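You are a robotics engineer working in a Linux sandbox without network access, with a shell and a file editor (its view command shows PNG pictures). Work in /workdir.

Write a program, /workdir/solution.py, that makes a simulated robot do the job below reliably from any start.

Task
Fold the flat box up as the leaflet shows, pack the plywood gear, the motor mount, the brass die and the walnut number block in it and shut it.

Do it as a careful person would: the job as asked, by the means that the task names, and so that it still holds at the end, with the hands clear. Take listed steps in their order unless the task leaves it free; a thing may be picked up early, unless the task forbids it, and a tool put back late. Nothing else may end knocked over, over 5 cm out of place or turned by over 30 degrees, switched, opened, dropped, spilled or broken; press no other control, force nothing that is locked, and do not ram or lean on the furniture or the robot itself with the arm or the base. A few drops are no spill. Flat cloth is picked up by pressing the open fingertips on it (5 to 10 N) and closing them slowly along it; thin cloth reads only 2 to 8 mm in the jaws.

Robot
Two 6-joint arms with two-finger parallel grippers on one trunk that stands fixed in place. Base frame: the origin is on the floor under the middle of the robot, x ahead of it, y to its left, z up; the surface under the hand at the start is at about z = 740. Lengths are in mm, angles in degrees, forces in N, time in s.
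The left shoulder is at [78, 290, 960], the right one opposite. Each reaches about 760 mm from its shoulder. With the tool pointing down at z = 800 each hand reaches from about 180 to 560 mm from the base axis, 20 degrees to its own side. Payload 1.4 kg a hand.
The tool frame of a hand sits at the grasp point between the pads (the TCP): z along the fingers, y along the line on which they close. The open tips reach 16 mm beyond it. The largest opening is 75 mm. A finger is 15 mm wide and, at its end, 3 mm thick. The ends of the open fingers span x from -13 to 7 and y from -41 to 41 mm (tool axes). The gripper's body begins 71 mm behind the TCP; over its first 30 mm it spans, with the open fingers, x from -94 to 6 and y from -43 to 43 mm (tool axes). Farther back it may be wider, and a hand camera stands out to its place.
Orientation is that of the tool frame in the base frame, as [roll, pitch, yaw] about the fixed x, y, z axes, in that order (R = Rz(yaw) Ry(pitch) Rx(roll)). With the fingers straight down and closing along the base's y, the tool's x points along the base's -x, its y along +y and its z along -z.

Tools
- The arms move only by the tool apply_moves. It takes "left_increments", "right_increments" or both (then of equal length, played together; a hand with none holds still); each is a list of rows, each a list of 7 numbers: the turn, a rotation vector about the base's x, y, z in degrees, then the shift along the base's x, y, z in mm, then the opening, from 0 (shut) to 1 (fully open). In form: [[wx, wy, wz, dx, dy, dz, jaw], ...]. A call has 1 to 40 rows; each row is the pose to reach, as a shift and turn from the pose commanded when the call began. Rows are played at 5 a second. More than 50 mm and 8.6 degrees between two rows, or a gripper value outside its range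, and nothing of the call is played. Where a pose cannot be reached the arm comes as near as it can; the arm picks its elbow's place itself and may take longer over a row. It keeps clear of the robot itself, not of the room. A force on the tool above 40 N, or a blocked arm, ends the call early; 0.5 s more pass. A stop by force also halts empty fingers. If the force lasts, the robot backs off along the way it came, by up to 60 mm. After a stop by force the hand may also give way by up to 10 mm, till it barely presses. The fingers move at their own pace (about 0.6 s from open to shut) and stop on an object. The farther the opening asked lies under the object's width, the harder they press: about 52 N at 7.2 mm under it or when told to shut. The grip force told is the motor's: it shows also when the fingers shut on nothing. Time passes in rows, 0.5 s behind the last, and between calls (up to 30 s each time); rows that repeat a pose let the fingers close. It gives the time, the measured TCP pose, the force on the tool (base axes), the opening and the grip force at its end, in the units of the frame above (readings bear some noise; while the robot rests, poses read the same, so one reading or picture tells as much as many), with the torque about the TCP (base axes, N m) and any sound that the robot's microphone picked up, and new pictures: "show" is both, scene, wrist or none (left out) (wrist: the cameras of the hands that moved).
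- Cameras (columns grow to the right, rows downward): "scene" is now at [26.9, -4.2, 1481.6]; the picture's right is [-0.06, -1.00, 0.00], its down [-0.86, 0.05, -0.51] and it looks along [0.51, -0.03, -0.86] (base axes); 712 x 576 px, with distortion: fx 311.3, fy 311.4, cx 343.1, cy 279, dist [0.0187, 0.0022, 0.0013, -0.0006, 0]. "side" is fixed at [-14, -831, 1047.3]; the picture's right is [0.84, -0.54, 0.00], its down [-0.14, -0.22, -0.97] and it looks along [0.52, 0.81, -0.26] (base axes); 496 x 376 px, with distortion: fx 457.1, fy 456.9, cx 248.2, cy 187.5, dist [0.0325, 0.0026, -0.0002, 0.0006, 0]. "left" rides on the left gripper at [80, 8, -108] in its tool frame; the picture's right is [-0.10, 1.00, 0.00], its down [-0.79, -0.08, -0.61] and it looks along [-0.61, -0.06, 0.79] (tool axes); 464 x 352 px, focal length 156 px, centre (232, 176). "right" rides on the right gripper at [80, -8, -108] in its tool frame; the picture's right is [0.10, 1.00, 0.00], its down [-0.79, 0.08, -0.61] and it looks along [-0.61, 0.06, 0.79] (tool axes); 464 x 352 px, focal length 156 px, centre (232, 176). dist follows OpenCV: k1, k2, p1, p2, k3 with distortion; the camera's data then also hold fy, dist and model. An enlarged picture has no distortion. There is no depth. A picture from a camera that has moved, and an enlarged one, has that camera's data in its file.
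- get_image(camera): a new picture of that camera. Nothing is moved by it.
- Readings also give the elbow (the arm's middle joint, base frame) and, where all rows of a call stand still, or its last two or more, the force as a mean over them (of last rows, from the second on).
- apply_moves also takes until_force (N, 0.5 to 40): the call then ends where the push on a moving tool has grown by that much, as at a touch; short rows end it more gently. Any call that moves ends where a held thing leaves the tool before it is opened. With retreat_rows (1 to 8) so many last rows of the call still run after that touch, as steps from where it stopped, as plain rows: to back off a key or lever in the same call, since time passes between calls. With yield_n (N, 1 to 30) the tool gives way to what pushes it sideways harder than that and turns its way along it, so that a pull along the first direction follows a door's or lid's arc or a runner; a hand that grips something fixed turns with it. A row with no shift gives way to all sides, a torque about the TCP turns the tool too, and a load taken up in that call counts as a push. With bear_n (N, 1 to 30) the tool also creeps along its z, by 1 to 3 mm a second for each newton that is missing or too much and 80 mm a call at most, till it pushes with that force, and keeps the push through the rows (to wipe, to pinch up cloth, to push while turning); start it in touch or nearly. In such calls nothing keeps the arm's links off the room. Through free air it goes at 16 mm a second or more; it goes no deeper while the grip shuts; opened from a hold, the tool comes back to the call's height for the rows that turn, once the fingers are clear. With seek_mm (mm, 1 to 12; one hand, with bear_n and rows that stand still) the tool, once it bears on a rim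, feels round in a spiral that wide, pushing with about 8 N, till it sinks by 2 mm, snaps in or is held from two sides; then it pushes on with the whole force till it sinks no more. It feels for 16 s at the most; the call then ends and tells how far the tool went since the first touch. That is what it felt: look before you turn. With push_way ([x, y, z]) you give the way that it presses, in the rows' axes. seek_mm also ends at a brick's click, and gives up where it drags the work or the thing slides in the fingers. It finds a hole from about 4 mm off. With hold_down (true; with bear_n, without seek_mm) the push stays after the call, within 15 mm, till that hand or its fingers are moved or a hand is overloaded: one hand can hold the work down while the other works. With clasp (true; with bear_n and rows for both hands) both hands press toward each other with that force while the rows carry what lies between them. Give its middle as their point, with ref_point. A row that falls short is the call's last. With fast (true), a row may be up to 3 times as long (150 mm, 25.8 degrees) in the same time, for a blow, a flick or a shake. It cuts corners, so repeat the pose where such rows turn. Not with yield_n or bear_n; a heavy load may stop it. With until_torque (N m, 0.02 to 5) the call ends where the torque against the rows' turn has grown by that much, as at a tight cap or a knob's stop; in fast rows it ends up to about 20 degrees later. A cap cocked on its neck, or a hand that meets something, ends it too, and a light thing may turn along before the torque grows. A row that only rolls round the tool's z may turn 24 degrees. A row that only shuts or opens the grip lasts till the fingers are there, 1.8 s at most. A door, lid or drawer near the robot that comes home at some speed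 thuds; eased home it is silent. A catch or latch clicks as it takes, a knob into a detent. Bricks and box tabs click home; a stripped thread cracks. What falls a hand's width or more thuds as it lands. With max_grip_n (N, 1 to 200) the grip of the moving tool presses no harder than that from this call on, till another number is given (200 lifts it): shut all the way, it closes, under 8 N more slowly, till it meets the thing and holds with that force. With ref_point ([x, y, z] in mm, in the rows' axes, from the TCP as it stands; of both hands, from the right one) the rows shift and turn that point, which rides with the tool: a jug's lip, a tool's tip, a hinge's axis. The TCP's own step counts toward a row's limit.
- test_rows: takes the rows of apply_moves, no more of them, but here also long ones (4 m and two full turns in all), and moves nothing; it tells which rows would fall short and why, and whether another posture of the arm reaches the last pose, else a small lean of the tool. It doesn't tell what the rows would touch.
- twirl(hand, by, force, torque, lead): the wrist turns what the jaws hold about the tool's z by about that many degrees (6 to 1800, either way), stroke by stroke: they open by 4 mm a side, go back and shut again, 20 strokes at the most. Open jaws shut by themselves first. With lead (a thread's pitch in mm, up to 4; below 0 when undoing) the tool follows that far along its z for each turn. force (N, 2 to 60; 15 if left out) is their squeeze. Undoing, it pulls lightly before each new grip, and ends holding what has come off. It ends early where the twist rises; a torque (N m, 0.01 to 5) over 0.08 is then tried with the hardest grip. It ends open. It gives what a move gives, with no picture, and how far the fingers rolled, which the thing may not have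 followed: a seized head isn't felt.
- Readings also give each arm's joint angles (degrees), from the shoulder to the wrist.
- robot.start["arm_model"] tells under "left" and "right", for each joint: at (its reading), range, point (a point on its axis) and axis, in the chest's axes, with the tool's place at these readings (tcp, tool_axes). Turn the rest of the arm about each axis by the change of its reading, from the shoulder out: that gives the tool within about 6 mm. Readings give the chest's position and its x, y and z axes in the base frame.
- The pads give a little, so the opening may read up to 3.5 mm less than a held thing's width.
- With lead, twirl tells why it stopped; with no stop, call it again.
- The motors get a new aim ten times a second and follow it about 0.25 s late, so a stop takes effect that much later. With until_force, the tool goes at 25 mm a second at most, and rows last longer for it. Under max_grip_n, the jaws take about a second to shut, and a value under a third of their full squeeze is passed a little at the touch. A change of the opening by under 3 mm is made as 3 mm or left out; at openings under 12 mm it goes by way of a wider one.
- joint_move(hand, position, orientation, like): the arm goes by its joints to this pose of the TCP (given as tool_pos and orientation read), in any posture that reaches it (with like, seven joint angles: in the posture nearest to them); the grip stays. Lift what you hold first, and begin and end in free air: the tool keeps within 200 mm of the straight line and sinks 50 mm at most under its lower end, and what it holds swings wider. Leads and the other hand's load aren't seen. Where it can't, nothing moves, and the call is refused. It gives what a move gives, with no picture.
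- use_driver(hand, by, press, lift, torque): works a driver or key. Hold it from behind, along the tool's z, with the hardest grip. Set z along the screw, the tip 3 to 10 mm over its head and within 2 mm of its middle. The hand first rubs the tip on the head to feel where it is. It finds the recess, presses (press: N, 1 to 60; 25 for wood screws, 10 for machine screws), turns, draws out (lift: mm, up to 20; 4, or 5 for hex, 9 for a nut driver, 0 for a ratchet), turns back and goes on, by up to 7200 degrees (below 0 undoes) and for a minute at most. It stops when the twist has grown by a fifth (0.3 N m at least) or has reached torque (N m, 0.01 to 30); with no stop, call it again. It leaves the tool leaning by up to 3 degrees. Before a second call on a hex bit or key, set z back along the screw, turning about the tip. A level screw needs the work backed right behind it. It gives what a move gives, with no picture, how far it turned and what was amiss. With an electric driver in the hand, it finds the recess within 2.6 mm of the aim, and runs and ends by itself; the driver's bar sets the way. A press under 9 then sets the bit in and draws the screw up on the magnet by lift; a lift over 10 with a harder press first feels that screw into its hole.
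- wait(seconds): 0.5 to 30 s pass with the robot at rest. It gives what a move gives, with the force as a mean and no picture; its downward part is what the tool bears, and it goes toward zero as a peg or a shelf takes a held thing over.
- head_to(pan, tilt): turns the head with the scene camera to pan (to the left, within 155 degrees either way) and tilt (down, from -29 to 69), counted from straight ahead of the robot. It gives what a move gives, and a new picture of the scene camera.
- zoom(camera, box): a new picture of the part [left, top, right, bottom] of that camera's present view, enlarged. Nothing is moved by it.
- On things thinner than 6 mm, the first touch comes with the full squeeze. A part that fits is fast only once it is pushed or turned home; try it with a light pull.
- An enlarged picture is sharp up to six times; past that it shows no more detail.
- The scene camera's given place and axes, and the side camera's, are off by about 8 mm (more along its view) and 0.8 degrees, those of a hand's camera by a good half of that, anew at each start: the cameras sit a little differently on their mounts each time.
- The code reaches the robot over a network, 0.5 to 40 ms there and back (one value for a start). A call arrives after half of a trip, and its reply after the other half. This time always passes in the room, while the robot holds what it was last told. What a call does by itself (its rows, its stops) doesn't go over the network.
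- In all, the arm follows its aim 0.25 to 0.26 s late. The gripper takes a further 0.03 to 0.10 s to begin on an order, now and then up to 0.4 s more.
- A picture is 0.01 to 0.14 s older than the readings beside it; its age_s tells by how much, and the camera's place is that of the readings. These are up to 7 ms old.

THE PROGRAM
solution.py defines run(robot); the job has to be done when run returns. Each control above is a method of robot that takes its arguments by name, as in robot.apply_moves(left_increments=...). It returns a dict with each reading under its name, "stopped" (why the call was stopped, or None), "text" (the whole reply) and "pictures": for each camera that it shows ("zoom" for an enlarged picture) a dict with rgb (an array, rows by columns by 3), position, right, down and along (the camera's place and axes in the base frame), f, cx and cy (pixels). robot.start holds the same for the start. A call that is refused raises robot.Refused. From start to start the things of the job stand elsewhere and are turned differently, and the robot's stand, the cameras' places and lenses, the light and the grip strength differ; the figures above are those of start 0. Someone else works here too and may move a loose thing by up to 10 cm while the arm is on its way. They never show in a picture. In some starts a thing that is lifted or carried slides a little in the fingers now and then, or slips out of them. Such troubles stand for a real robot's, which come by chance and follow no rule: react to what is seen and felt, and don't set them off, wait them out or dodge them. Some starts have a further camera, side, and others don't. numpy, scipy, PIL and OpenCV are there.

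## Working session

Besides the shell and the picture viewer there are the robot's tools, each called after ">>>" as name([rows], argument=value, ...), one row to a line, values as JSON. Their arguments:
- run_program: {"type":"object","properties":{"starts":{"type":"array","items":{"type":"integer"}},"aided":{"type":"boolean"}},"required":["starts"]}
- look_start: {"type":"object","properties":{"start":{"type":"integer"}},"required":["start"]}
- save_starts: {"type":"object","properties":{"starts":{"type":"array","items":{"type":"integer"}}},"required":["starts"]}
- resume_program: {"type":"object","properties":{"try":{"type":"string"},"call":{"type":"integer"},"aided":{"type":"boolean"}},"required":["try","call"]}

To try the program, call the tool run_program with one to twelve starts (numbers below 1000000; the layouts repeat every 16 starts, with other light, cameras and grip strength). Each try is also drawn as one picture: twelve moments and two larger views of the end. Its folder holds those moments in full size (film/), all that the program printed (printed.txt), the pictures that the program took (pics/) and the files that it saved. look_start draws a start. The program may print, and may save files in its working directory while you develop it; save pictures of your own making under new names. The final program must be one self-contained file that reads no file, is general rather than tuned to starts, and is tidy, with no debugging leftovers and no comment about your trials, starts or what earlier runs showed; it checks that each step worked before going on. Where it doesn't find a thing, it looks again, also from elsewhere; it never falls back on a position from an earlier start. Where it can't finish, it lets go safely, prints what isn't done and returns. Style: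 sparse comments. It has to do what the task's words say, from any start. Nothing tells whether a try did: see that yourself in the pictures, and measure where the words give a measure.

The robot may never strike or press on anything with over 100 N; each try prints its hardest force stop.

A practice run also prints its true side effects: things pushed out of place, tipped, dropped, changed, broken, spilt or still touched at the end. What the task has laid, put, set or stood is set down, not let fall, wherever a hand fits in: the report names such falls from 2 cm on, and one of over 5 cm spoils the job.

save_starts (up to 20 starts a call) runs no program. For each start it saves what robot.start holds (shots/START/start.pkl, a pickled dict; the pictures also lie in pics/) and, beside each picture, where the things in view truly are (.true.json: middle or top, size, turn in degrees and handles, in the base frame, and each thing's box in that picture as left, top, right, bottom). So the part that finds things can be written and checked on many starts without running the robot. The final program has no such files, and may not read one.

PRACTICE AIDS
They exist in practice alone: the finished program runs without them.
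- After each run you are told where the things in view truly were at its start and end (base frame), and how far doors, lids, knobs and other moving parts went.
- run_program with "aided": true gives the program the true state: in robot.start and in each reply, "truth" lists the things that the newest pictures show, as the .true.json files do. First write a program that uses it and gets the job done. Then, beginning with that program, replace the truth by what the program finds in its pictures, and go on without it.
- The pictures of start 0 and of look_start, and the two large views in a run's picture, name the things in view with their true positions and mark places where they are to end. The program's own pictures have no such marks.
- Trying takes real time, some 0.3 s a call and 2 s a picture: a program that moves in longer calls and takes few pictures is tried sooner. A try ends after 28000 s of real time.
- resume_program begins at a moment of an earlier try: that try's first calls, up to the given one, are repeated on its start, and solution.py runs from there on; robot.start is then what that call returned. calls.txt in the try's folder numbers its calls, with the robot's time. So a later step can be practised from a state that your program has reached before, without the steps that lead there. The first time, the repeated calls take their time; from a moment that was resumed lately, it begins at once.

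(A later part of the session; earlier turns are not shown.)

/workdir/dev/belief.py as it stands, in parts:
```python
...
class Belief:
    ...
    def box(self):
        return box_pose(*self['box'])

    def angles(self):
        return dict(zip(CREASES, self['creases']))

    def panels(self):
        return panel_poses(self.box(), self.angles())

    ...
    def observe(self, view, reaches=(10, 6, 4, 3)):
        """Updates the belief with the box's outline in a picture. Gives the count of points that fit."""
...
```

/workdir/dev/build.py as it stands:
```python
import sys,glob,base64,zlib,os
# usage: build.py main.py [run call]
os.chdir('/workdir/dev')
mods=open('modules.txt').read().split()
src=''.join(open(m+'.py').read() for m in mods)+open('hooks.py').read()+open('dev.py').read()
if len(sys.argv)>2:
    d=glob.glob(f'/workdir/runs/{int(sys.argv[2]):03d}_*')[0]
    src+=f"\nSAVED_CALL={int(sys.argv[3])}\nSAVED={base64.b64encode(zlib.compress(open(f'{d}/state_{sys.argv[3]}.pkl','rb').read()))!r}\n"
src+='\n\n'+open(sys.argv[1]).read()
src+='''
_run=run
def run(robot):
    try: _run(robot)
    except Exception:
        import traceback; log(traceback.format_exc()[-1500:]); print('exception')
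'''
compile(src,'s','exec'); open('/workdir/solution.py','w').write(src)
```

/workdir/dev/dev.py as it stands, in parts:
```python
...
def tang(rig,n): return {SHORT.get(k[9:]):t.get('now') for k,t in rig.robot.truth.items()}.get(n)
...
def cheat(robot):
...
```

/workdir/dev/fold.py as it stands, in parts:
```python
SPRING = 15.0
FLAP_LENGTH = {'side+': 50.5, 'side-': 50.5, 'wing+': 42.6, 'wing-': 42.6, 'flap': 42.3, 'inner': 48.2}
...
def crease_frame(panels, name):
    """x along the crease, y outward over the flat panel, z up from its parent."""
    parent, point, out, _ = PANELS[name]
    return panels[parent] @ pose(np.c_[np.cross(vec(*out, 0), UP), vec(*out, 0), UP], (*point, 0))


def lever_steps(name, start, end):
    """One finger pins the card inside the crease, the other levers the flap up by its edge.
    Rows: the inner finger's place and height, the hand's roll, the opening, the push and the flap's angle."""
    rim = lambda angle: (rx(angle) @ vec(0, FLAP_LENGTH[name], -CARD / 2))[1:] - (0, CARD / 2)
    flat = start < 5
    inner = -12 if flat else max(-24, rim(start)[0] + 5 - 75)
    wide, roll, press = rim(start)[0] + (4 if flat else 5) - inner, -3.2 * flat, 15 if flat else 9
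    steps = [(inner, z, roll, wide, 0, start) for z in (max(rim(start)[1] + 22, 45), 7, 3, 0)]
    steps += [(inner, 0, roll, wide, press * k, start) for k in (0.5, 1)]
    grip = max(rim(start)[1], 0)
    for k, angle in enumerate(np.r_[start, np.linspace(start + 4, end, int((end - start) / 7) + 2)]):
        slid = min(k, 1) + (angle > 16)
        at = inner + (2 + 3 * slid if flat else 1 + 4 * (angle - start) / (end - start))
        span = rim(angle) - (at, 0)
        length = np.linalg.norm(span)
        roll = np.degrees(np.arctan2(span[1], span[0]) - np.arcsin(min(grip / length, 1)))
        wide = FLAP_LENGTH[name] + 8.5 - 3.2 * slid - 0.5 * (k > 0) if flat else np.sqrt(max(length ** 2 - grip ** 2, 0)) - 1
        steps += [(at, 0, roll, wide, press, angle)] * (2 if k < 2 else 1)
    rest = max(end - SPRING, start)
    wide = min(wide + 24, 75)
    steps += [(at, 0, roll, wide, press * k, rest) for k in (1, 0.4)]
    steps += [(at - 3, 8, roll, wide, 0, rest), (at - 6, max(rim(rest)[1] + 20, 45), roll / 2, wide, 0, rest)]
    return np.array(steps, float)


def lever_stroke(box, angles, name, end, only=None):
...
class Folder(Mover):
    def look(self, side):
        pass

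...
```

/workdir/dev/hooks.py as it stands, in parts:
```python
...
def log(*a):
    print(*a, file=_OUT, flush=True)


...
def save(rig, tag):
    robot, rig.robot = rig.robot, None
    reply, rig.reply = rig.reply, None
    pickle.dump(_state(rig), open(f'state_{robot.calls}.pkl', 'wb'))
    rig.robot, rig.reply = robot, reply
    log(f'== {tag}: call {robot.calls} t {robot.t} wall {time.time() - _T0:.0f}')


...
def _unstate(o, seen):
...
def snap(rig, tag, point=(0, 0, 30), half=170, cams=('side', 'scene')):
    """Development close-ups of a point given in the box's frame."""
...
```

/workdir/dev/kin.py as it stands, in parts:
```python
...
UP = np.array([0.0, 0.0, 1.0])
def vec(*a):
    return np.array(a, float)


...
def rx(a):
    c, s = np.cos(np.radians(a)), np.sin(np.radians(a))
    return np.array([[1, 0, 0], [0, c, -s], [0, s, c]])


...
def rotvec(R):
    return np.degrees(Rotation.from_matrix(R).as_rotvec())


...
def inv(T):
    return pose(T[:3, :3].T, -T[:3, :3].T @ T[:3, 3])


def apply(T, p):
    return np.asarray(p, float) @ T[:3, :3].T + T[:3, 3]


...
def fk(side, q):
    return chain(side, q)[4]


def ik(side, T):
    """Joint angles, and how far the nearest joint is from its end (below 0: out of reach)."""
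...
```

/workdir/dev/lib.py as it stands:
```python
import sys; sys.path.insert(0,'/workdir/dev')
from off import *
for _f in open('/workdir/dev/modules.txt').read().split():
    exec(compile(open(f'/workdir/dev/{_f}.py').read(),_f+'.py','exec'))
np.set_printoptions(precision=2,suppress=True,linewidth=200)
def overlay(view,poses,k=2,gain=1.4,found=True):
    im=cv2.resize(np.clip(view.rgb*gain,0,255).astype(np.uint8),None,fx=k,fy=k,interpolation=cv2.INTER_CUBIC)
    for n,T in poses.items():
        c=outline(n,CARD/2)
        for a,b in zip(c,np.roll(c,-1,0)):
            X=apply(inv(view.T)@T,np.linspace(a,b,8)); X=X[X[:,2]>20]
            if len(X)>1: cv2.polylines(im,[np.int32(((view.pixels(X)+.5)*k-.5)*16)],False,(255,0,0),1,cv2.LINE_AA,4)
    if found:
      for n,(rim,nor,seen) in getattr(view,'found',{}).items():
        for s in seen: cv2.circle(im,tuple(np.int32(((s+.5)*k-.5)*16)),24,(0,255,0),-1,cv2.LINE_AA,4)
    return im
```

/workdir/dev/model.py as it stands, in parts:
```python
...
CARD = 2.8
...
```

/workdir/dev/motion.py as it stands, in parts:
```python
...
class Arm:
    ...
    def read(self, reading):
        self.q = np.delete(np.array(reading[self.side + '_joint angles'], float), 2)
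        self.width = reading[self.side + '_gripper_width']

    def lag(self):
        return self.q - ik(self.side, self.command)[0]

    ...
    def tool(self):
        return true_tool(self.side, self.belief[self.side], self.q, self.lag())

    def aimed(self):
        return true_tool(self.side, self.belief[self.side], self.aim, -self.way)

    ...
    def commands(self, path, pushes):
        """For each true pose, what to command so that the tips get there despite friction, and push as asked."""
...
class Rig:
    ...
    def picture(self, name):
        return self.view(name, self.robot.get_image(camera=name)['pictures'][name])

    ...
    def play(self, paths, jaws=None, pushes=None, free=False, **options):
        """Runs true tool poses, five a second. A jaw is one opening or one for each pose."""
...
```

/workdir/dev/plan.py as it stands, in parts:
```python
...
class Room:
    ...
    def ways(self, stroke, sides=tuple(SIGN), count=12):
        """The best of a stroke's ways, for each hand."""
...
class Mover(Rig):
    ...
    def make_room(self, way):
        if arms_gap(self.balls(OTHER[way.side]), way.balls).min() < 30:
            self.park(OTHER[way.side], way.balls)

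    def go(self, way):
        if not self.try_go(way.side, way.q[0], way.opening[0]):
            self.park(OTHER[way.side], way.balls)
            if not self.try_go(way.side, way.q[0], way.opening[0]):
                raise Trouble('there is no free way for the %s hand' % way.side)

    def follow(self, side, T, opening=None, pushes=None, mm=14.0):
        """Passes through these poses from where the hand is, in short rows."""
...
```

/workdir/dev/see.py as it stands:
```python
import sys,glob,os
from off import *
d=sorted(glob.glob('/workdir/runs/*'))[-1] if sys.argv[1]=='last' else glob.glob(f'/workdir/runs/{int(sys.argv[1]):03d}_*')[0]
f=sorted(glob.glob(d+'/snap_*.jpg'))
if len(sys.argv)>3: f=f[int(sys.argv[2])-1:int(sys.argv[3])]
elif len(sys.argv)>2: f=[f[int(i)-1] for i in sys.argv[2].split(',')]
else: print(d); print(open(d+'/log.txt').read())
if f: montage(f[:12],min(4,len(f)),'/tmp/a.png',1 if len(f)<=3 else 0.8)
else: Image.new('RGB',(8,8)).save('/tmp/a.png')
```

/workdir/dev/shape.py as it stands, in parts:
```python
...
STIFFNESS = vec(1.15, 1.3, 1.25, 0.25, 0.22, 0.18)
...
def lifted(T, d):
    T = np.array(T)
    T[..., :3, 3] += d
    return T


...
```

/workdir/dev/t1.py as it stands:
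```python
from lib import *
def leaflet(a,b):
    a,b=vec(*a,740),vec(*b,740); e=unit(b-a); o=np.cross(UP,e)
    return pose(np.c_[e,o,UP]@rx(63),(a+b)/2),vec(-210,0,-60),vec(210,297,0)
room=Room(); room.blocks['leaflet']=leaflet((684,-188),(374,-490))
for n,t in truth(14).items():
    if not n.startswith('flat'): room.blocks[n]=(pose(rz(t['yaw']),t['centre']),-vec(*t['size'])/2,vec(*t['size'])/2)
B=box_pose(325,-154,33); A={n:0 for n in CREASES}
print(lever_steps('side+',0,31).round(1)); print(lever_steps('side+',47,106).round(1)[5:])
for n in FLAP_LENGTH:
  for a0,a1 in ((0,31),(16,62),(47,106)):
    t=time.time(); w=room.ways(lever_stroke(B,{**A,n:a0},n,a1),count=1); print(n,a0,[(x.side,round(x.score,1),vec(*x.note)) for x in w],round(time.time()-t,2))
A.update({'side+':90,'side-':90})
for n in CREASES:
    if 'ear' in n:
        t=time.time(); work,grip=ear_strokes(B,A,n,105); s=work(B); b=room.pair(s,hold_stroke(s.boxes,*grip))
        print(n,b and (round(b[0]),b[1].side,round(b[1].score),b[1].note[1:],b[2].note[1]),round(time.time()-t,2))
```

```bash
cd /workdir/dev; python3 t1.py | head -42; cat ../runs/018*/log.txt | head -60
```

```text
[[-12.   45.   -3.2  66.5   0.    0. ]
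 [-12.    7.   -3.2  66.5   0.    0. ]
 [-12.    3.   -3.2  66.5   0.    0. ]
 [-12.    0.   -3.2  66.5   0.    0. ]
 [-12.    0.   -3.2  66.5   7.5   0. ]
 [-12.    0.   -3.2  66.5  15.    0. ]
 [-10.    0.   -2.6  59.   15.    0. ]
 [-10.    0.   -2.6  59.   15.    0. ]
 [ -7.    0.    0.7  55.3  15.    4. ]
 [ -7.    0.    0.7  55.3  15.    4. ]
 [ -7.    0.    5.5  55.3  15.    9.4]
 [ -7.    0.   10.2  55.3  15.   14.8]
 [ -4.    0.   15.8  52.1  15.   20.2]
 [ -4.    0.   20.9  52.1  15.   25.6]
 [ -4.    0.   26.   52.1  15.   31. ]
 [ -4.    0.   26.   75.   15.   16. ]
 [ -4.    0.   26.   75.    6.   16. ]
 [ -7.    8.   26.   75.    0.   16. ]
 [-10.   45.   13.   75.    0.   16. ]]
[[-24.    0.   -0.   64.5   9.   47. ]
 [-23.    0.    0.   57.5   9.   47. ]
 [-23.    0.    0.   57.5   9.   47. ]
 [-22.7   0.    2.4  56.1   9.   51. ]
 [-22.7   0.    2.4  56.1   9.   51. ]
 [-22.3   0.    6.1  53.9   9.   57.1]
 [-21.9   0.    9.8  51.6   9.   63.2]
 [-21.5   0.   13.5  49.1   9.   69.3]
 [-21.1   0.   17.3  46.5   9.   75.4]
 [-20.7   0.   21.   43.8   9.   81.6]
 [-20.2   0.   24.8  41.    9.   87.7]
 [-19.8   0.   28.5  38.2   9.   93.8]
 [-19.4   0.   32.3  35.2   9.   99.9]
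 [-19.    0.   36.2  32.2   9.  106. ]
 [-19.    0.   36.2  56.2   9.   91. ]
 [-19.    0.   36.2  56.2   3.6  91. ]
 [-22.    8.   36.2  56.2   0.   91. ]
 [-25.   69.1  18.1  56.2   0.   91. ]]
side+ 0 [('right', np.float64(15.3), array([27.5,  0. ,  0. ]))] 0.12
side+ 16 [('right', np.float64(15.3), array([27.5,  0. ,  0. ]))] 0.14
side+ 47 [('right', np.float64(15.3), array([27.5,  0. ,  0. ]))] 0.12
side- 0 [('right', np.float64(16.0), array([  0., 180.,   0.]))] 0.12
side- 16 [('right', np.float64(16.0), array([  0., 180.,   0.]))] 0.14
      seat tips [53.7 -1.2] [-7.1  2.2] grip 0.0 w 60.9 off 15.0 F [-0.8 -0.1  4.6]
      press tips [54.7 -2.5] [-6.1  0.6] grip 0.1 w 60.9 off 65.0 F [-1.3 -0.  19.9]
      squeeze tips [52.2 -2.2] [-0.8 -0.4] grip 7.7 w 53.0 off 54.0 F [-1.5  5.  17.9]
   >> 88 stops so far: 1, the hardest at 40 N
   >> 88 stopped in row 6 (left hand): the force on the tool passed its limit at 40 N (the readings are from after the stop); the commanded pose is now the measured one
Traceback (most recent call last):
  File "solution.py", line 897, in run
    try: _run(robot)
         ~~~~^^^^^^^
  File "solution.py", line 888, in run
    flat_fold(rig,'left','side+',45,180,50.5)
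    ~~~~~~~~~^^^^^^^^^^^^^^^^^^^^^^^^^^^^^^^^
  File "solution.py", line 877, in flat_fold
    rig.play({side:path[1:]},jaws={side:ws[1:]},pushes={side:(0,0,-N)}); tell(f'roll {rho:.0f}')
    ~~~~~~~~^^^^^^^^^^^^^^^^^^^^^^^^^^^^^^^^^^^^^^^^^^^^^^^^^^^^^^^^^^^
  File "solution.py", line 613, in play
    self.send({side: r[:40] for side, r in rows.items()}, options)
    ~~~~~~~~~^^^^^^^^^^^^^^^^^^^^^^^^^^^^^^^^^^^^^^^^^^^^^^^^^^^^^
  File "solution.py", line 631, in send
    raise Trouble('a move was cut short: %s' % self.reply['stopped'])
<run_path>.Trouble: a move was cut short: stopped in row 6 (left hand): the force on the tool passed its limit at 40 N (the readings are from after the stop); the commanded pose is now the measured one
```

```bash
cd /workdir/dev; for r in 015 016 017; do echo == $r; cat ../runs/$r*/log.txt | grep -v "^ *File\|~~~" | cut -c1-220 | head -24; done
```

```text
== 015
      outer [ 45.  139.9  -1.5] inner [44.6 65.5  2.5] 0.0 off 16.0
   seat left tip [ 44.8 102.7   0.5] aim [ 45.  102.4  -1. ] rot [-0.   0.4 -0.3] lag [ 0.2 -1.8 -0.5  0.9  0.7  0.5] F [-0.4 -0.5  5.7] w 74.5
      outer [ 44.8 141.4  -2.7] inner [44.3 67.   0.7] 0.0 off 63.0
   press left tip [ 44.6 104.2  -1. ] aim [ 45.  102.4  -0.6] rot [ 0.4  0.4 -0.4] lag [ 0.2 -5.8 -2.8  1.   2.8  0.3] F [-1.5 -2.2 20.1] w 74.5
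      outer [ 44. 140.  -3.] inner [43.4 73.4 -0.6] 4.9 off 61.0
   squeeze left tip [ 43.7 106.7  -1.8] aim [ 45.  102.4  -0.6] rot [ 1.   0.4 -0.5] lag [ 0.3 -5.7 -2.8  1.5  2.8  0.3] F [ 0.   1.9 19.9] w 66.6
   [1] squeezed left: box [325.0, -153.0, 741.0] 33.0 tilt 0 side+=0.1
      outer [ 43.9 138.7  -0.1] inner [43.3 73.8 -0.2] 7.9 off 50.0
   a 2 roll 0.9 left tip [ 43.6 106.2  -0.1] aim [ 45.  102.5   0.9] rot [ 1.   0.4 -0.5] lag [ 0.3 -5.6 -0.8  0.2  2.8  0.5] F [-0.9  6.2 18.2] w 64.9
   [2] a 2 left: box [325.0, -153.0, 741.0] 33.0 tilt 0 side+=2.9
      outer [ 44.1 138.    2.7] inner [43.6 73.2 -0. ] 7.3 off 49.0
   a 5 roll -1.3 left tip [ 43.8 105.6   1.3] aim [ 45.  102.4   2.2] rot [ 1.1  0.2 -0.4] lag [ 0.4 -5.5 -1.1  1.   3.   0.7] F [-1.3  5.  16.6] w 64.9
   [3] a 5 left: box [325.0, -153.0, 741.0] 33.0 tilt 0 side+=6.0
      outer [ 44.  137.7   6.2] inner [43.5 73.5 -0.6] 6.2 off 47.0
   a 10 roll -5.0 left tip [ 43.7 105.6   2.8] aim [ 45.  102.1   4.4] rot [ 1.1  0.1 -0.5] lag [ 0.4 -5.4 -0.8  1.7  3.   1. ] F [-1.1  5.2 17. ] w 64.6
   [4] a 10 left: box [325.0, -153.0, 741.0] 33.0 tilt 0 side+=10.7
      outer [ 44.1 135.7  10.8] inner [43.7 72.2  0.2] 4.6 off 47.0
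   a 15 roll -8.7 left tip [ 43.9 104.    5.5] aim [ 45.  101.6   6.5] rot [ 0.8 -0.1 -0.4] lag [ 0.5 -5.4 -0.9  2.5  3.2  1.3] F [-1.1  7.  16.4] w 64.3
   [5] a 15 left: box [325.0, -153.0, 741.0] 33.0 tilt 0 side+=14.5
      outer [ 43.  133.1  13.9] inner [42.5 73.8 -0.2] 0.0 off 47.0
   a 20 roll -12.4 left tip [ 42.7 103.4   6.9] aim [ 45.  101.    8.6] rot [ 1.  -0.1 -0.5] lag [ 0.6 -5.2 -1.   3.6  3.1  1.6] F [-1.4  5.7 16.5] w 60.9
   [6] a 20 left: box [325.0, -153.0, 741.0] 33.0 tilt 0 
      outer [ 42.8 130.   21.3] inner [42.3 73.1 -0.3] 0.2 off 50.0
   a 30 roll -19.8 left tip [ 42.6 101.5  10.5] aim [45.  99.1 12.6] rot [ 1.  -0.2 -0.5] lag [ 0.7 -5.1 -1.   5.4  3.2  2.1] F [-1.   5.9 14.8] w 60.9
== 016
      outer [ 44.1 139.9  -1.8] inner [43.6 65.5  2. ] 0.0 off 16.0
   seat left tip [ 43.8 102.7   0.1] aim [ 45.  102.4  -1. ] rot [ 0.1  0.3 -0.5] lag [ 0.3 -1.7 -0.6  1.   0.7  0.5] F [-0.9 -0.4  5.5] w 74.5
      outer [ 44.  141.   -3.1] inner [43.2 66.5  0.4] 0.1 off 63.0
   press left tip [ 43.6 103.7  -1.3] aim [ 45.  102.4  -0.6] rot [ 0.4  0.4 -0.7] lag [ 0.3 -5.7 -2.9  1.   2.8  0.2] F [-1.4 -0.7 19.4] w 74.5
      outer [ 43.9 140.1  -3. ] inner [43.5 73.5 -0.6] 4.8 off 61.0
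   squeeze left tip [ 43.7 106.8  -1.8] aim [ 45.  102.4  -0.6] rot [ 1.   0.4 -0.4] lag [ 0.3 -5.7 -2.8  1.5  2.8  0.4] F [-2.1  1.5 20.5] w 66.6
== squeezed: call 87 t 108.4 wall 11
      outer [ 43.3 137.8   2. ] inner [42.7 75.2 -0.4] 7.9 off 48.0
   a 5 roll -1.4 left tip [ 43.  106.5   0.8] aim [ 45.  104.4   2.2] rot [ 0.8  0.2 -0.6] lag [ 0.5 -5.4 -1.   0.6  3.   0.7] F [-2.3  5.6 17.3] w 62.6
   [1] a 5 left: box [325.0, -154.0, 741.0] 33.0 tilt 0 side+=5.2
      outer [ 43.2 136.    6.5] inner [42.6 73.8 -0.1] 6.4 off 47.0
   a 10 roll -5.3 left tip [ 42.9 104.9   3.2] aim [ 45.  104.1   4.4] rot [ 0.8  0.1 -0.5] lag [ 0.5 -5.2 -1.4  1.8  3.1  1.1] F [-1.4  5.3 15.8] w 62.6
   [2] a 10 left: box [325.0, -154.0, 741.0] 33.0 tilt 0 side+=10.4
      outer [ 43.4 135.2  10.7] inner [42.9 73.9  0.1] 5.0 off 47.0
   a 15 roll -9.2 left tip [ 43.1 104.6   5.4] aim [ 45.  103.6   6.5] rot [ 0.6 -0.1 -0.4] lag [ 0.6 -5.4 -1.   2.5  3.2  1.4] F [-1.9  6.2 15.7] w 62.2
   [3] a 15 left: box [325.0, -154.0, 741.0] 33.0 tilt 0 side+=14.7
      outer [ 42.9 119.4   9.4] inner [42.2 76.  -0.4] 0.1 off 46.0
   a 20 roll -13.1 left tip [42.6 97.7  4.5] aim [ 45.  103.    8.6] rot [-0.4  0.1 -0.9] lag [ 0.6 -4.8 -1.6  2.5  3.1  1.3] F [-1.1  1.5 14.2] w 44.5
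   [4] a 20 left: box [325.0, -153.0, 741.0] 33.0 tilt 0 side+=0.1
== lifted: call 95 t 113.5 wall 24
      outer [ 42.7 146.4  20.2] inner [41.9 74.7  0.1] 0.1 off 49.0
   open left tip [ 42.3 110.5  10.1] aim [ 45.  103.    8.6] rot [ 2.5  0.1 -0.6] lag [ 0.6 -5.  -1.8  5.9  2.9  1.5] F [-1.3  2.3 17.4] w 74.5
   [5] end left: box [325.0, -153.0, 741.0] 33.0 tilt 0 side+=0.1
   [6] end side: box [325.0, -153.0, 741.0] 33.0 tilt 0 side+=0.1
== 017
      outer [ 43.4 138.8  -0.5] inner [42.7 73.5 -0.9] 9.4 off 59.0
   a 3 roll 0.1 left tip [ 43.1 106.1  -0.7] aim [ 45.  105.    1.3] rot [ 0.5  0.3 -0.6] lag [ 0.4 -6.3 -1.4 -0.1  3.4  0.6] F [-0.6  6.6 19.7] w 65.3
   [1] a 3 left: box [325.0, -153.0, 741.0] 33.0 tilt 0 side+=3.2 front_ear+=0.1
      outer [ 43.6 137.5   6.6] inner [42.9 73.3 -0.5] 15.1 off 56.0
   a 10 roll -5.4 left tip [ 43.2 105.4   3. ] aim [ 45.  104.6   4.4] rot [ 1.   0.  -0.6] lag [ 0.5 -5.9 -2.2  2.6  3.6  1.1] F [-2.4  4.4 19. ] w 64.6
   [2] a 10 left: box [325.0, -153.0, 741.0] 33.0 tilt 0 side+=11.1 front_ear+=0.1
      outer [ 43.4 135.7  10.8] inner [42.8 72.4 -0.1] 12.6 off 56.0
   a 15 roll -9.4 left tip [ 43.1 104.1   5.4] aim [ 45.  104.1   6.5] rot [ 0.5 -0.1 -0.5] lag [ 0.6 -6.2 -1.5  3.1  3.7  1.5] F [-1.2  5.2 18.1] w 64.3
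   [3] a 15 left: box [325.0, -153.0, 741.0] 33.0 tilt 0 side+=15.8 front_ear+=0.1
      outer [ 42.6 134.1  14.3] inner [42.  72.1 -1. ] 10.3 off 56.0
   a 20 roll -13.4 left tip [ 42.3 103.1   6.7] aim [ 45.  103.5   8.6] rot [ 0.5 -0.2 -0.6] lag [ 0.7 -6.  -1.7  4.4  3.7  1.9] F [-2.4  5.8 18.2] w 63.9
   [4] a 20 left: box [325.0, -153.0, 741.0] 33.0 tilt 0 side+=21.2 front_ear+=0.1
      outer [ 42.9 119.2  12.8] inner [42.1 75.  -0.5] 0.1 off 56.0
   a 25 roll -17.4 left tip [42.5 97.1  6.1] aim [ 45.  102.6  10.7] rot [-0.6  0.  -1. ] lag [ 0.7 -5.8 -1.8  4.4  3.6  1.7] F [-1.4  2.9 16.3] w 46.2
   [5] a 25 left: box [324.0, -152.0, 741.0] 33.0 tilt 0 side+=6.4 front_ear+=0.1
== lifted: call 97 t 114.8 wall 26
      outer [ 42.7 144.   24.6] inner [41.7 74.2 -0.3] 0.1 off 61.0
   open left tip [ 42.2 109.1  12.2] aim [ 45.  102.6  10.7] rot [ 2.2  0.1 -0.8] lag [ 0.7 -5.9 -2.1  7.7  3.4  1.8] F [-2.   1.9 20.3] w 74.1
   [6] end left: box [325.0, -152.0, 741.0] 33.0 tilt 0 side+=6.4 front_ear+=0.1
   [7] end side: box [325.0, -152.0, 741.0] 33.0 tilt 0 side+=6.4 front_ear+=0.1
== lifted2: call 101 t 116.0 wall 30
```

```bash
cd /workdir/dev; cat >> dev.py <<'EOF'
def tell(rig,side,name,tag='',cam=None):
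    arm=rig.arms[side]; C=crease_frame(rig.belief.panels(),name)
    T=inv(C)@arm.tool(); ab=sorted([apply(T,(0,s*arm.width/2,16)) for s in (-1,1)],key=lambda p:p[1]); rep=rig.reply
    if cam: rig.robot.get_image(camera=cam)
    log('     ',tag,'tips',ab[0][1:],ab[1][1:],'grip',rep[side+'_grip_force'],'w',arm.width,'F',C[:3,:3].T@rep[side+'_contact_force'],'M',C[:3,:3].T@rep[side+'_wrist_torque']*10,tang(rig,name) if cam else '')
EOF
cat > e7.py <<'EOF'
def run(robot):
    rig=cheat(robot); name='side-'
    plan=lambda only=None: lever_stroke(rig.belief.box(),rig.belief.angles(),name,31,only)
    way=rig.room.ways(plan(),count=1)[0]; rig.make_room(way); rig.go(way); side=way.side
    log(rig.belief['box']); rig.belief.observe(rig.picture(side)); log(rig.belief['box'])
    save(rig,'hover')
    s=plan([way.note])
    for a,b in ((0,4),(4,6),(6,8),(8,10),(10,11),(11,12),(12,13),(13,14),(14,15),(15,19)):
        rig.follow(side,s.T[0,a:b],s.opening[0,a:b],s.pushes[0,a:b]); tell(rig,side,name,b,side)
        if b in (6,8,11): snap(rig,str(b),cams=(side,))
EOF
python3 build.py e7.py 6 43
```

```text
(no output)
```

>>> resume_program(try="006_start14", call=43, aided=true)

```text
start 14: the program ran to its end; ended at 90 s after 27 calls; force stops 0; side effects: none; picture: runs/020_start14/film.png
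truly, at the start (base frame, mm): flat box middle [325.0, -154.0, 741.0], turned 123.0 degrees; plywood gear middle [702.0, 155.0, 749.0], turned 101.0 degrees; flat box inside top [324.0, -155.0, 743.0], turned 123.0 degrees; motor mount middle [558.0, -33.0, 748.0], turned 109.0 degrees; brass die middle [504.0, 60.0, 748.0], turned 18.0 degrees; walnut number block middle [713.0, -9.0, 749.0], turned 27.0 degrees; flat box right side middle [264.0, -60.0, 741.0], turned to -0.0 degrees (shut 90.0, open 0.0); flat box back wall middle [236.0, -213.0, 741.0], turned to -0.0 degrees (shut 90.0, open 0.0); flat box front wall middle [415.0, -96.0, 741.0], turned to -0.0 degrees (shut 90.0, open 0.0); flat box right back ear middle [175.0, -119.0, 741.0], turned to 0.0 degrees (shut 90.0, open 0.0); flat box right front ear middle [354.0, -2.0, 741.0], turned to -0.0 degrees (shut 90.0, open 0.0); flat box left side middle [387.0, -248.0, 741.0], turned to 0.0 degrees (shut 90.0, open 0.0); flat box wall top middle [439.0, -80.0, 741.0], turned to -0.0 degrees (shut 90.0, open 0.0); flat box inner wall middle [463.0, -64.0, 741.0], turned to -0.0 degrees (shut 90.0, open 0.0); flat box left back ear middle [297.0, -306.0, 741.0], turned to 0.0 degrees (shut 90.0, open 0.0); flat box left front ear middle [477.0, -189.0, 741.0], turned to -0.0 degrees (shut 90.0, open 0.0)
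truly, at the end (base frame, mm): flat box middle [326.0, -154.0, 741.0], turned 123.0 degrees; plywood gear middle [702.0, 155.0, 749.0], turned 101.0 degrees; flat box inside top [324.0, -155.0, 743.0], turned 123.0 degrees; motor mount middle [558.0, -33.0, 748.0], turned 109.0 degrees; brass die middle [504.0, 60.0, 748.0], turned 18.0 degrees; walnut number block middle [713.0, -9.0, 749.0], turned 27.0 degrees; flat box left side middle [387.0, -248.0, 742.0], turned to 0.4 degrees (shut 90.0, open 0.0); flat box left front ear middle [477.0, -189.0, 742.0], turned to 0.0 degrees (shut 90.0, open 0.0); flat box left back ear middle [297.0, -306.0, 742.0], turned to 0.1 degrees (shut 90.0, open 0.0); flat box front wall middle [415.0, -95.0, 742.0], turned to 0.1 degrees (shut 90.0, open 0.0); flat box back wall middle [236.0, -213.0, 742.0], turned to 0.0 degrees (shut 90.0, open 0.0); flat box wall top middle [440.0, -80.0, 742.0], turned to -0.0 degrees (shut 90.0, open 0.0); flat box inner wall middle [463.0, -64.0, 742.0], turned to -0.0 degrees (shut 90.0, open 0.0); flat box left lid wing middle [203.0, -355.0, 742.0], turned to 0.0 degrees (shut 90.0, open 0.0); flat box right side middle [264.0, -60.0, 741.0], turned to -0.0 degrees (shut 90.0, open 0.0); flat box lid middle [150.0, -268.0, 742.0], turned to -0.0 degrees (shut 90.0, open 0.0)
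truly, parts that move: flat box right side turns from 90 (shut) to 0 (open) degrees: -0 at the start, -0 to -0 on the way, -0 at the end; flat box back wall turns from 90 (shut) to 0 (open) degrees: -0 at the start, -0 to 0.1 on the way, 0 at the end; flat box front wall turns from 90 (shut) to 0 (open) degrees: -0 at the start, -0 to 0.1 on the way, 0.1 at the end; flat box right back ear turns from 90 (shut) to 0 (open) degrees: 0 at the start, 0 to 0 on the way, 0 at the end; flat box right front ear turns from 90 (shut) to 0 (open) degrees: -0 at the start, -0 to -0 on the way, -0 at the end; flat box left side turns from 90 (shut) to 0 (open) degrees: 0 at the start, 0 to 7.9 on the way, 0.4 at the end; flat box wall top turns from 90 (shut) to 0 (open) degrees: -0 at the start, -0 to -0 on the way, -0 at the end; flat box inner wall turns from 90 (shut) to 0 (open) degrees: -0 at the start, -0 to -0 on the way, -0 at the end
```

```bash
cd /workdir/dev; python3 see.py last
```

```text
/workdir/runs/020_start14
{'name': 'flat box', 'centre': [325.0, -154.0, 741.0], 'size': [173.0, 163.0, 3.0], 'yaw': 123.0, 'tilt': 0, 'foot_top_z': [740.0, 743.0]} [ 327.2 -155.8   32.2]
[ 327.2 -155.8   32.2]
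[ 327.3 -155.9   32.2]
== hover: call 47 t 78.9 wall 11
      4 tips [-12.6   2.8] [54.3 -1.5] grip 0.1 w 67.0 F [0.6 0.9 3.7] M [ 0.8 -0.2 -0.7] 0.0
      6 tips [-13.8   0.4] [52.7 -3.1] grip 0.0 w 66.6 F [-0.9 -1.  19. ] M [ 5.9  0.8 -0.3] 0.0
   [1] 6 right: box [325.0, -154.0, 741.0] 33.0 tilt 0 
      8 tips [-8.5  0.8] [51.7 -1.8] grip 7.6 w 60.2 F [-2.5  3.8 11.5] M [-4.6 -0.7  1.9] 0.1
   [2] 8 right: box [326.0, -155.0, 741.0] 33.0 tilt 0 side-=0.1 back_ear-=0.1 back=0.1 lid=-0.1
      10 tips [-5.9  0.5] [49.9  0.9] grip 3.6 w 55.8 F [-2.6  2.5 12. ] M [-4.3 -0.7  1.7] 3.3
      11 tips [-6.1  0.7] [49.5  5.5] grip 3.3 w 55.8 F [-2.3  4.  11.4] M [-4.7 -0.5  1.3] 7.9
   [3] 11 right: box [325.0, -154.0, 741.0] 33.0 tilt 0 side-=5.8 back_ear-=0.1 front=0.1 back=0.1 lid=-0.1
      12 tips [-5.9  1.1] [48.  10.4] grip 0.1 w 54.7 F [-2.9  2.7 12.4] M [-3.4 -0.8  0.6] 0.4
      13 tips [-5.2  1.4] [44.3 14.6] grip 0.0 w 51.3 F [-1.5  2.  11.6] M [-3.2 -0.5  0.8] 0.4
      14 tips [-5.6  1.2] [42.7 18.5] grip 0.0 w 51.3 F [-2.2  1.6 11.5] M [-2.5 -0.3  0.9] 0.4
      15 tips [-6.4  0.6] [40.1 22.3] grip 0.0 w 51.3 F [-0.9 -0.1 16.2] M [-3.2 -0.1 -0.2] 0.4
      19 tips [-6.8 46.4] [66.  64.8] grip 0.0 w 75.1 F [-0.3  0.2 -1.4] M [ 0.6  0.6 -0.5] 0.4
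```

```bash
cd /workdir/dev; python3 - <<'EOF'
s=open('fold.py').read()
a=s.index("    rim = lambda angle: (rx(angle)"); b=s.index("    rest = max(end - SPRING, start)")
s=s[:a]+'''    rim = lambda angle: (rx(angle) @ vec(0, FLAP_LENGTH[name], -CARD / 2))[1:] - (0, CARD / 2)
    low = start < 30
    inner = max(-21, rim(start)[0] + 4 - 75)
    wide, roll, press = rim(start)[0] + 4 - inner, -3.2 * low, 22 if low else 14
    steps = [(inner, z, roll, wide, 0, start) for z in (max(rim(start)[1] + 22, 45), 7, 3, 0)]
    steps += [(inner, 0, roll, wide, press * k, start) for k in (0.5, 1)]
    grip = rim(start)[1] + 0.055 * wide * low
    sweep = np.r_[start, np.linspace(start + 3, end, 6 if low else 9)]
    for k, angle in enumerate(sweep):
        at = inner + 2 + min(k, 5) * (3 if low else 1)
        span = rim(angle) - (at, 0)
        length = np.linalg.norm(span)
        roll = np.degrees(np.arctan2(span[1], span[0]) - np.arcsin(min(grip / length, 1)))
        wide = np.sqrt(max(length ** 2 - grip ** 2, 0)) - 2
        steps += [(at, 0, roll, wide, press, angle)] * (2 if k in (0, len(sweep) - 1) else 1)
'''+s[b:]
open('fold.py','w').write(s)
EOF
python3 t1.py | head -22
cat > e7.py <<'EOF'
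def run(robot):
    rig=cheat(robot)
    for name in ('side-','side+','inner'):
        for end in (31,62,106)[:1 if name=='inner' else 3]:
            plan=lambda only=None: lever_stroke(rig.belief.box(),rig.belief.angles(),name,end,only)
            way=rig.room.ways(plan(),count=1)[0]; rig.make_room(way); rig.go(way); side=way.side
            rig.look(side); log(name,end,side,way.note)
            s=plan([way.note]); n=s.T.shape[1]
            for a,b in ((0,8),(8,n-4),(n-4,n)):
                rig.follow(side,s.T[0,a:b],s.opening[0,a:b],s.pushes[0,a:b]); tell(rig,side,name,b,side)
                if b==n-4: snap(rig,f'{name} {end}',cams=(side,))
            rig.look(side)
            if tang(rig,name)<end-28: return
        save(rig,name)
EOF
python3 build.py e7.py 20 47
```

```text
[[-20.5  45.   -3.2  75.    0.    0. ]
 [-20.5   7.   -3.2  75.    0.    0. ]
 [-20.5   3.   -3.2  75.    0.    0. ]
 [-20.5   0.   -3.2  75.    0.    0. ]
 [-20.5   0.   -3.2  75.   11.    0. ]
 [-20.5   0.   -3.2  75.   22.    0. ]
 [-18.5   0.   -3.4  67.   22.    0. ]
 [-18.5   0.   -3.4  67.   22.    0. ]
 [-15.5   0.   -1.3  64.   22.    3. ]
 [-12.5   0.    3.1  60.8  22.    8.6]
 [ -9.5   0.    8.   57.6  22.   14.2]
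 [ -6.5   0.   13.4  54.3  22.   19.8]
 [ -3.5   0.   19.5  51.2  22.   25.4]
 [ -3.5   0.   24.8  50.9  22.   31. ]
 [ -3.5   0.   24.8  50.9  22.   31. ]
 [ -3.5   0.   24.8  74.9  22.   16. ]
 [ -3.5   0.   24.8  74.9   8.8  16. ]
 [ -6.5   8.   24.8  74.9   0.   16. ]
 [ -9.5  45.   12.4  74.9   0.   16. ]]
[[-21.    0.   -0.   60.5  14.   47. ]
 [-19.    0.    0.   52.5  14.   47. ]
 [-19.    0.    0.   52.5  14.   47. ]
```

>>> resume_program(try="020_start14", call=47, aided=true)

```text
start 14: the program ran to its end; ended at 84 s after 5 calls; force stops 1, the hardest at 40 N; side effects: parts box is still touched; parts box left side is still touched; picture: runs/021_start14/film.png
truly, at the start (base frame, mm): flat box middle [325.0, -154.0, 741.0], turned 123.0 degrees; plywood gear middle [702.0, 155.0, 749.0], turned 101.0 degrees; flat box inside top [324.0, -155.0, 743.0], turned 123.0 degrees; motor mount middle [558.0, -33.0, 748.0], turned 109.0 degrees; brass die middle [504.0, 60.0, 748.0], turned 18.0 degrees; walnut number block middle [713.0, -9.0, 749.0], turned 27.0 degrees; flat box right side middle [264.0, -60.0, 741.0], turned to -0.0 degrees (shut 90.0, open 0.0); flat box back wall middle [236.0, -213.0, 741.0], turned to -0.0 degrees (shut 90.0, open 0.0); flat box front wall middle [415.0, -96.0, 741.0], turned to -0.0 degrees (shut 90.0, open 0.0); flat box right back ear middle [175.0, -119.0, 741.0], turned to 0.0 degrees (shut 90.0, open 0.0); flat box right front ear middle [354.0, -2.0, 741.0], turned to -0.0 degrees (shut 90.0, open 0.0); flat box left side middle [387.0, -248.0, 741.0], turned to 0.0 degrees (shut 90.0, open 0.0); flat box wall top middle [439.0, -80.0, 741.0], turned to -0.0 degrees (shut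 90.0, open 0.0); flat box inner wall middle [463.0, -64.0, 741.0], turned to -0.0 degrees (shut 90.0, open 0.0); flat box left back ear middle [297.0, -306.0, 741.0], turned to 0.0 degrees (shut 90.0, open 0.0); flat box left front ear middle [477.0, -189.0, 741.0], turned to -0.0 degrees (shut 90.0, open 0.0)
truly, at the end (base frame, mm): flat box middle [326.0, -155.0, 741.0], turned 123.0 degrees; plywood gear middle [702.0, 155.0, 749.0], turned 101.0 degrees; flat box inside top [325.0, -156.0, 743.0], turned 123.0 degrees; motor mount middle [558.0, -33.0, 748.0], turned 109.0 degrees; brass die middle [504.0, 60.0, 748.0], turned 18.0 degrees; walnut number block middle [713.0, -9.0, 749.0], turned 27.0 degrees; flat box left side middle [387.0, -249.0, 742.0], turned to 1.2 degrees (shut 90.0, open 0.0); flat box left front ear middle [477.0, -190.0, 742.0], turned to 0.0 degrees (shut 90.0, open 0.0); flat box left back ear middle [298.0, -307.0, 742.0], turned to 0.2 degrees (shut 90.0, open 0.0); flat box front wall middle [416.0, -97.0, 742.0], turned to 0.2 degrees (shut 90.0, open 0.0); flat box back wall middle [236.0, -214.0, 742.0], turned to 0.0 degrees (shut 90.0, open 0.0); flat box wall top middle [440.0, -81.0, 742.0], turned to -0.0 degrees (shut 90.0, open 0.0); flat box inner wall middle [464.0, -65.0, 742.0], turned to -0.0 degrees (shut 90.0, open 0.0); flat box left lid wing middle [204.0, -356.0, 742.0], turned to 0.0 degrees (shut 90.0, open 0.0); flat box right side middle [265.0, -61.0, 742.0], turned to 0.0 degrees (shut 90.0, open 0.0); flat box lid middle [151.0, -269.0, 742.0], turned to -0.0 degrees (shut 90.0, open 0.0)
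truly, parts that move: flat box right side turns from 90 (shut) to 0 (open) degrees: -0 at the start, -0 to -0 on the way, 0 at the end; flat box back wall turns from 90 (shut) to 0 (open) degrees: -0 at the start, -0 to 0.1 on the way, 0 at the end; flat box front wall turns from 90 (shut) to 0 (open) degrees: -0 at the start, -0 to 0.2 on the way, 0.2 at the end; flat box right back ear turns from 90 (shut) to 0 (open) degrees: 0 at the start, 0 to 0 on the way, 0 at the end; flat box right front ear turns from 90 (shut) to 0 (open) degrees: -0 at the start, -0 to -0 on the way, -0 at the end; flat box left side turns from 90 (shut) to 0 (open) degrees: 0 at the start, 0 to 1.2 on the way, 1.2 at the end; flat box wall top turns from 90 (shut) to 0 (open) degrees: -0 at the start, -0 to -0 on the way, -0 at the end; flat box inner wall turns from 90 (shut) to 0 (open) degrees: -0 at the start, -0 to -0 on the way, -0 at the end
exception
```

```bash
cd /workdir/dev; python3 see.py last
```

```text
/workdir/runs/021_start14
   look 80.3 box [325.0, -154.0, 741.0] 33.0 tilt 0 
side- 31 right (np.float64(0.0), 180, -12)
      8 tips [-16.   -0.6] [52.  -3.2] grip 5.6 w 68.0 F [-0.9  1.  22.8] M [1.7 0.3 0.3] -0.0
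   >> 52 stops so far: 1, the hardest at 40 N
   >> 52 stopped in row 3 (right hand): the force on the tool passed its limit at 40 N (the readings are from after the stop); the commanded pose is now the measured one
Traceback (most recent call last):
  File "solution.py", line 1253, in run
    try: _run(robot)
         ~~~~^^^^^^^
  File "solution.py", line 1245, in run
    rig.follow(side,s.T[0,a:b],s.opening[0,a:b],s.pushes[0,a:b]); tell(rig,side,name,b,side)
    ~~~~~~~~~~^^^^^^^^^^^^^^^^^^^^^^^^^^^^^^^^^^^^^^^^^^^^^^^^^^
  File "solution.py", line 929, in follow
    self.play({side: path}, {side: np.clip(jaws, 0, 1)}, {side: forces})
    ~~~~~~~~~^^^^^^^^^^^^^^^^^^^^^^^^^^^^^^^^^^^^^^^^^^^^^^^^^^^^^^^^^^^
  File "solution.py", line 717, in play
    self.send({side: r[:40] for side, r in rows.items()}, options)
    ~~~~~~~~~^^^^^^^^^^^^^^^^^^^^^^^^^^^^^^^^^^^^^^^^^^^^^^^^^^^^^
  File "solution.py", line 735, in send
    raise Trouble('a move was cut short: %s' % self.reply['stopped'])
<run_path>.Trouble: a move was cut short: stopped in row 3 (right hand): the force on the tool passed its limit at 40 N (the readings are from after the stop); the commanded pose is now the measured one
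```

```bash
cd /workdir/dev; cat > olib.py <<'EOF'
from lib import *
import os
os.chdir('/tmp')
exec(open('/workdir/dev/hooks.py').read()); exec(open('/workdir/dev/dev.py').read())
def load(run,call):
    d=glob.glob(f'/workdir/runs/{run:03d}_*')[0]
    return _unstate(pickle.load(open(f'{d}/state_{call}.pkl','rb')),{})
def wrench(side,q,dq):
    J=np.zeros((6,6)); T=fk(side,q)
    for j in range(6):
        D=fk(side,q+np.eye(6)[j]*0.01); J[:3,j]=(D[:3,3]-T[:3,3])/1000/np.radians(0.01); J[3:,j]=rotvec(D[:3,:3]@T[:3,:3].T)/0.01
    return np.linalg.solve(J.T,STIFFNESS*dq)
EOF
cat > t2.py <<'EOF'
from olib import *
rig=load(20,47); arm=rig.arms['right']
s=lever_stroke(rig.belief.box(),rig.belief.angles(),'side-',31,[(0,180,-12)])
for T,p in zip(s.T[0],s.pushes[0]):
    c=arm.commands([T],[p])[0]; q=ik('right',c)[0]
    print(arm.aim,arm.way,q-arm.aim,wrench('right',arm.aim,q-arm.aim)[:3].round())
EOF
python3 t2.py; tail -5 ../runs/021*/calls.txt; ls ../runs/021*
```

```text
[ 13.3  43.7  89.2  59.9  89.8 -20.5] [ 1.  1. -1.  1.  1.  1.] [ 0.5  1.3 -1.   0.8  1.1  1.1] [14.  5. -1.]
[ 13.3  48.2  91.   53.4  89.8 -20.5] [ 1.  1.  1. -1.  1.  1.] [ 0.5  1.3  0.5 -0.9  1.1  1.1] [ 0.  2. -5.]
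[ 13.3  48.8  91.1  52.8  89.8 -20.5] [ 1.  1.  1. -1.  1.  1.] [ 0.5  1.3  0.5 -0.9  1.1  1.1] [ 0.  2. -5.]
[ 13.3  49.2  91.2  52.3  89.8 -20.5] [ 1.  1.  1. -1.  1.  1.] [ 0.5  1.3  0.5 -0.9  1.1  1.1] [ 0.  2. -5.]
[ 13.3  49.2  91.2  52.3  89.8 -20.5] [ 1.  1.  1. -1.  1.  1.] [ 0.5  3.9  1.5 -5.1  0.3  0.9] [  0.   2. -16.]
[ 13.3  49.2  91.2  52.3  89.8 -20.5] [ 1.  1.  1. -1.  1.  1.] [ 0.5  6.5  2.4 -9.4 -0.4  0.7] [  0.   2. -27.]
[ 13.5  49.1  91.3  52.3  89.2 -20.3] [ 1.  1.  1. -1. -1.  1.] [ 0.5  6.5  2.4 -9.4 -2.3  0.7] [  0.   2. -27.]
[ 13.5  49.1  91.3  52.3  89.2 -20.3] [ 1.  1.  1. -1. -1.  1.] [ 0.5  6.5  2.4 -9.4 -2.3  0.7] [  0.   2. -27.]
[ 14.1  48.2  92.1  51.5  91.4 -19.3] [ 1. -1.  1. -1.  1.  1.] [ 0.5  3.6  2.5 -9.1 -0.8  0.9] [-11.  -1. -18.]
[ 15.7  47.   93.8  49.8  95.2 -16.9] [ 1. -1.  1. -1.  1.  1.] [ 0.5  3.6  2.5 -8.7 -1.8  1.3] [-11.  -2. -18.]
[ 17.6  45.9  95.5  48.3  99.5 -14.2] [ 1. -1.  1. -1.  1.  1.] [ 0.5  3.6  2.6 -8.3 -3.   1.8] [-11.  -2. -18.]
[ 19.7  45.2  97.   46.8 104.4 -11.2] [ 1. -1.  1. -1.  1.  1.] [ 0.5  3.6  2.6 -8.1 -4.2  2.3] [-10.  -3. -18.]
[ 22.1  45.   98.2  45.6 109.9  -7.8] [ 1. -1.  1. -1.  1.  1.] [ 0.5  3.5  2.5 -8.  -5.6  2.8] [-10.  -3. -18.]
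[ 24.4  45.3  99.   45.2 114.7  -4.4] [ 1.  1.  1. -1.  1.  1.] [ 0.5  6.3  2.4 -8.1 -6.8  3.3] [ -0.   2. -27.]
[ 24.4  45.3  99.   45.2 114.7  -4.4] [ 1.  1.  1. -1.  1.  1.] [ 0.5  6.3  2.4 -8.1 -6.8  3.3] [ -0.   2. -27.]
[ 22.4  44.5  98.5  45.6 114.9  -6.5] [-1. -1. -1.  1.  1. -1.] [-0.4  3.5  1.1 -6.1 -7.   1.1] [  2.  -1. -16.]
[ 22.4  44.5  98.5  45.6 114.9  -6.5] [-1. -1. -1.  1.  1. -1.] [-0.4  0.5 -0.1 -1.9 -2.2 -0.2] [ 2. -1. -3.]
[ 23.2  43.4  98.3  47.1 114.9  -5.7] [ 1. -1. -1.  1.  1.  1.] [ 0.5 -1.6 -1.   0.8  1.1  1.1] [0. 3. 6.]
[ 17.9  39.7  93.9  55.3 103.3 -13.2] [-1. -1. -1.  1. -1. -1.] [-0.4 -1.6 -1.   0.8 -1.  -1.1] [ 2. -1.  6.]
48 80.3 s apply_moves
49 80.4 s get_image
50 83.0 s apply_moves
51 83.0 s get_image
52 84.0 s apply_moves
calls.txt
film
film.png
log.txt
pics
printed.txt
solution.py
```

```bash
cd /workdir/dev; cat > e7.py <<'EOF'
def run(robot):
    rig=cheat(robot); name='side-'; side='right'; arm=rig.arms[side]
    for single in (1,0):
        rig.look(side)
        s=lever_stroke(rig.belief.box(),{**rig.belief.angles(),name:0},name,31,[(0,180,-12)]); n=s.T.shape[1]
        F=lambda a,b: rig.follow(side,s.T[0,a:b],s.opening[0,a:b],s.pushes[0,a:b])
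        try:
            for a,b in ((0,6),(6,8),(8,9),(9,10),(10,11)) if single else ((0,8),(8,11)):
                F(a,b); tell(rig,side,name,b,side); log('       lag',arm.lag())
            snap(rig,'x',cams=(side,))
            rig.play({side:[arm.aimed()]*2},{side:1},{side:(0,0,-8)})
            rig.follow(side,lifted(arm.aimed(),30*UP))
        except Trouble: log(rig.reply['text']); snap(rig,'stop',cams=(side,)); return
EOF
python3 build.py e7.py 20 47
```

```text
(no output)
```

>>> resume_program(try="020_start14", call=47, aided=true)

```text
start 14: the program ran to its end; ended at 95 s after 22 calls; force stops 0; side effects: none; picture: runs/022_start14/film.png
truly, at the start (base frame, mm): flat box middle [325.0, -154.0, 741.0], turned 123.0 degrees; plywood gear middle [702.0, 155.0, 749.0], turned 101.0 degrees; flat box inside top [324.0, -155.0, 743.0], turned 123.0 degrees; motor mount middle [558.0, -33.0, 748.0], turned 109.0 degrees; brass die middle [504.0, 60.0, 748.0], turned 18.0 degrees; walnut number block middle [713.0, -9.0, 749.0], turned 27.0 degrees; flat box right side middle [264.0, -60.0, 741.0], turned to -0.0 degrees (shut 90.0, open 0.0); flat box back wall middle [236.0, -213.0, 741.0], turned to -0.0 degrees (shut 90.0, open 0.0); flat box front wall middle [415.0, -96.0, 741.0], turned to -0.0 degrees (shut 90.0, open 0.0); flat box right back ear middle [175.0, -119.0, 741.0], turned to 0.0 degrees (shut 90.0, open 0.0); flat box right front ear middle [354.0, -2.0, 741.0], turned to -0.0 degrees (shut 90.0, open 0.0); flat box left side middle [387.0, -248.0, 741.0], turned to 0.0 degrees (shut 90.0, open 0.0); flat box wall top middle [439.0, -80.0, 741.0], turned to -0.0 degrees (shut 90.0, open 0.0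); flat box inner wall middle [463.0, -64.0, 741.0], turned to -0.0 degrees (shut 90.0, open 0.0); flat box left back ear middle [297.0, -306.0, 741.0], turned to 0.0 degrees (shut 90.0, open 0.0); flat box left front ear middle [477.0, -189.0, 741.0], turned to -0.0 degrees (shut 90.0, open 0.0)
truly, at the end (base frame, mm): flat box middle [323.0, -151.0, 741.0], turned 124.0 degrees; plywood gear middle [702.0, 155.0, 749.0], turned 101.0 degrees; flat box inside top [322.0, -152.0, 743.0], turned 124.0 degrees; motor mount middle [558.0, -33.0, 748.0], turned 109.0 degrees; brass die middle [504.0, 60.0, 748.0], turned 18.0 degrees; walnut number block middle [713.0, -9.0, 749.0], turned 27.0 degrees; flat box left side middle [385.0, -245.0, 742.0], turned to 0.1 degrees (shut 90.0, open 0.0); flat box left front ear middle [475.0, -185.0, 742.0], turned to 0.0 degrees (shut 90.0, open 0.0); flat box left back ear middle [296.0, -304.0, 742.0], turned to 0.2 degrees (shut 90.0, open 0.0); flat box front wall middle [412.0, -92.0, 742.0], turned to 0.2 degrees (shut 90.0, open 0.0); flat box back wall middle [234.0, -211.0, 742.0], turned to 0.0 degrees (shut 90.0, open 0.0); flat box wall top middle [436.0, -76.0, 742.0], turned to 0.0 degrees (shut 90.0, open 0.0); flat box inner wall middle [460.0, -60.0, 742.0], turned to 0.0 degrees (shut 90.0, open 0.0); flat box left lid wing middle [203.0, -354.0, 742.0], turned to 0.0 degrees (shut 90.0, open 0.0); flat box right side middle [261.0, -58.0, 742.0], turned to 0.0 degrees (shut 90.0, open 0.0); flat box right front ear middle [350.0, 1.0, 742.0], turned to 0.0 degrees (shut 90.0, open 0.0)
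truly, parts that move: flat box right side turns from 90 (shut) to 0 (open) degrees: -0 at the start, -0 to -0 on the way, 0 at the end; flat box back wall turns from 90 (shut) to 0 (open) degrees: -0 at the start, -0 to 0.1 on the way, 0 at the end; flat box front wall turns from 90 (shut) to 0 (open) degrees: -0 at the start, -0 to 0.2 on the way, 0.2 at the end; flat box right back ear turns from 90 (shut) to 0 (open) degrees: 0 at the start, 0 to 0 on the way, 0 at the end; flat box right front ear turns from 90 (shut) to 0 (open) degrees: -0 at the start, -0 to -0 on the way, 0 at the end; flat box left side turns from 90 (shut) to 0 (open) degrees: 0 at the start, 0 to 10.7 on the way, 0.1 at the end; flat box wall top turns from 90 (shut) to 0 (open) degrees: -0 at the start, -0 to -0 on the way, 0 at the end; flat box inner wall turns from 90 (shut) to 0 (open) degrees: -0 at the start, -0 to -0 on the way, 0 at the end
```

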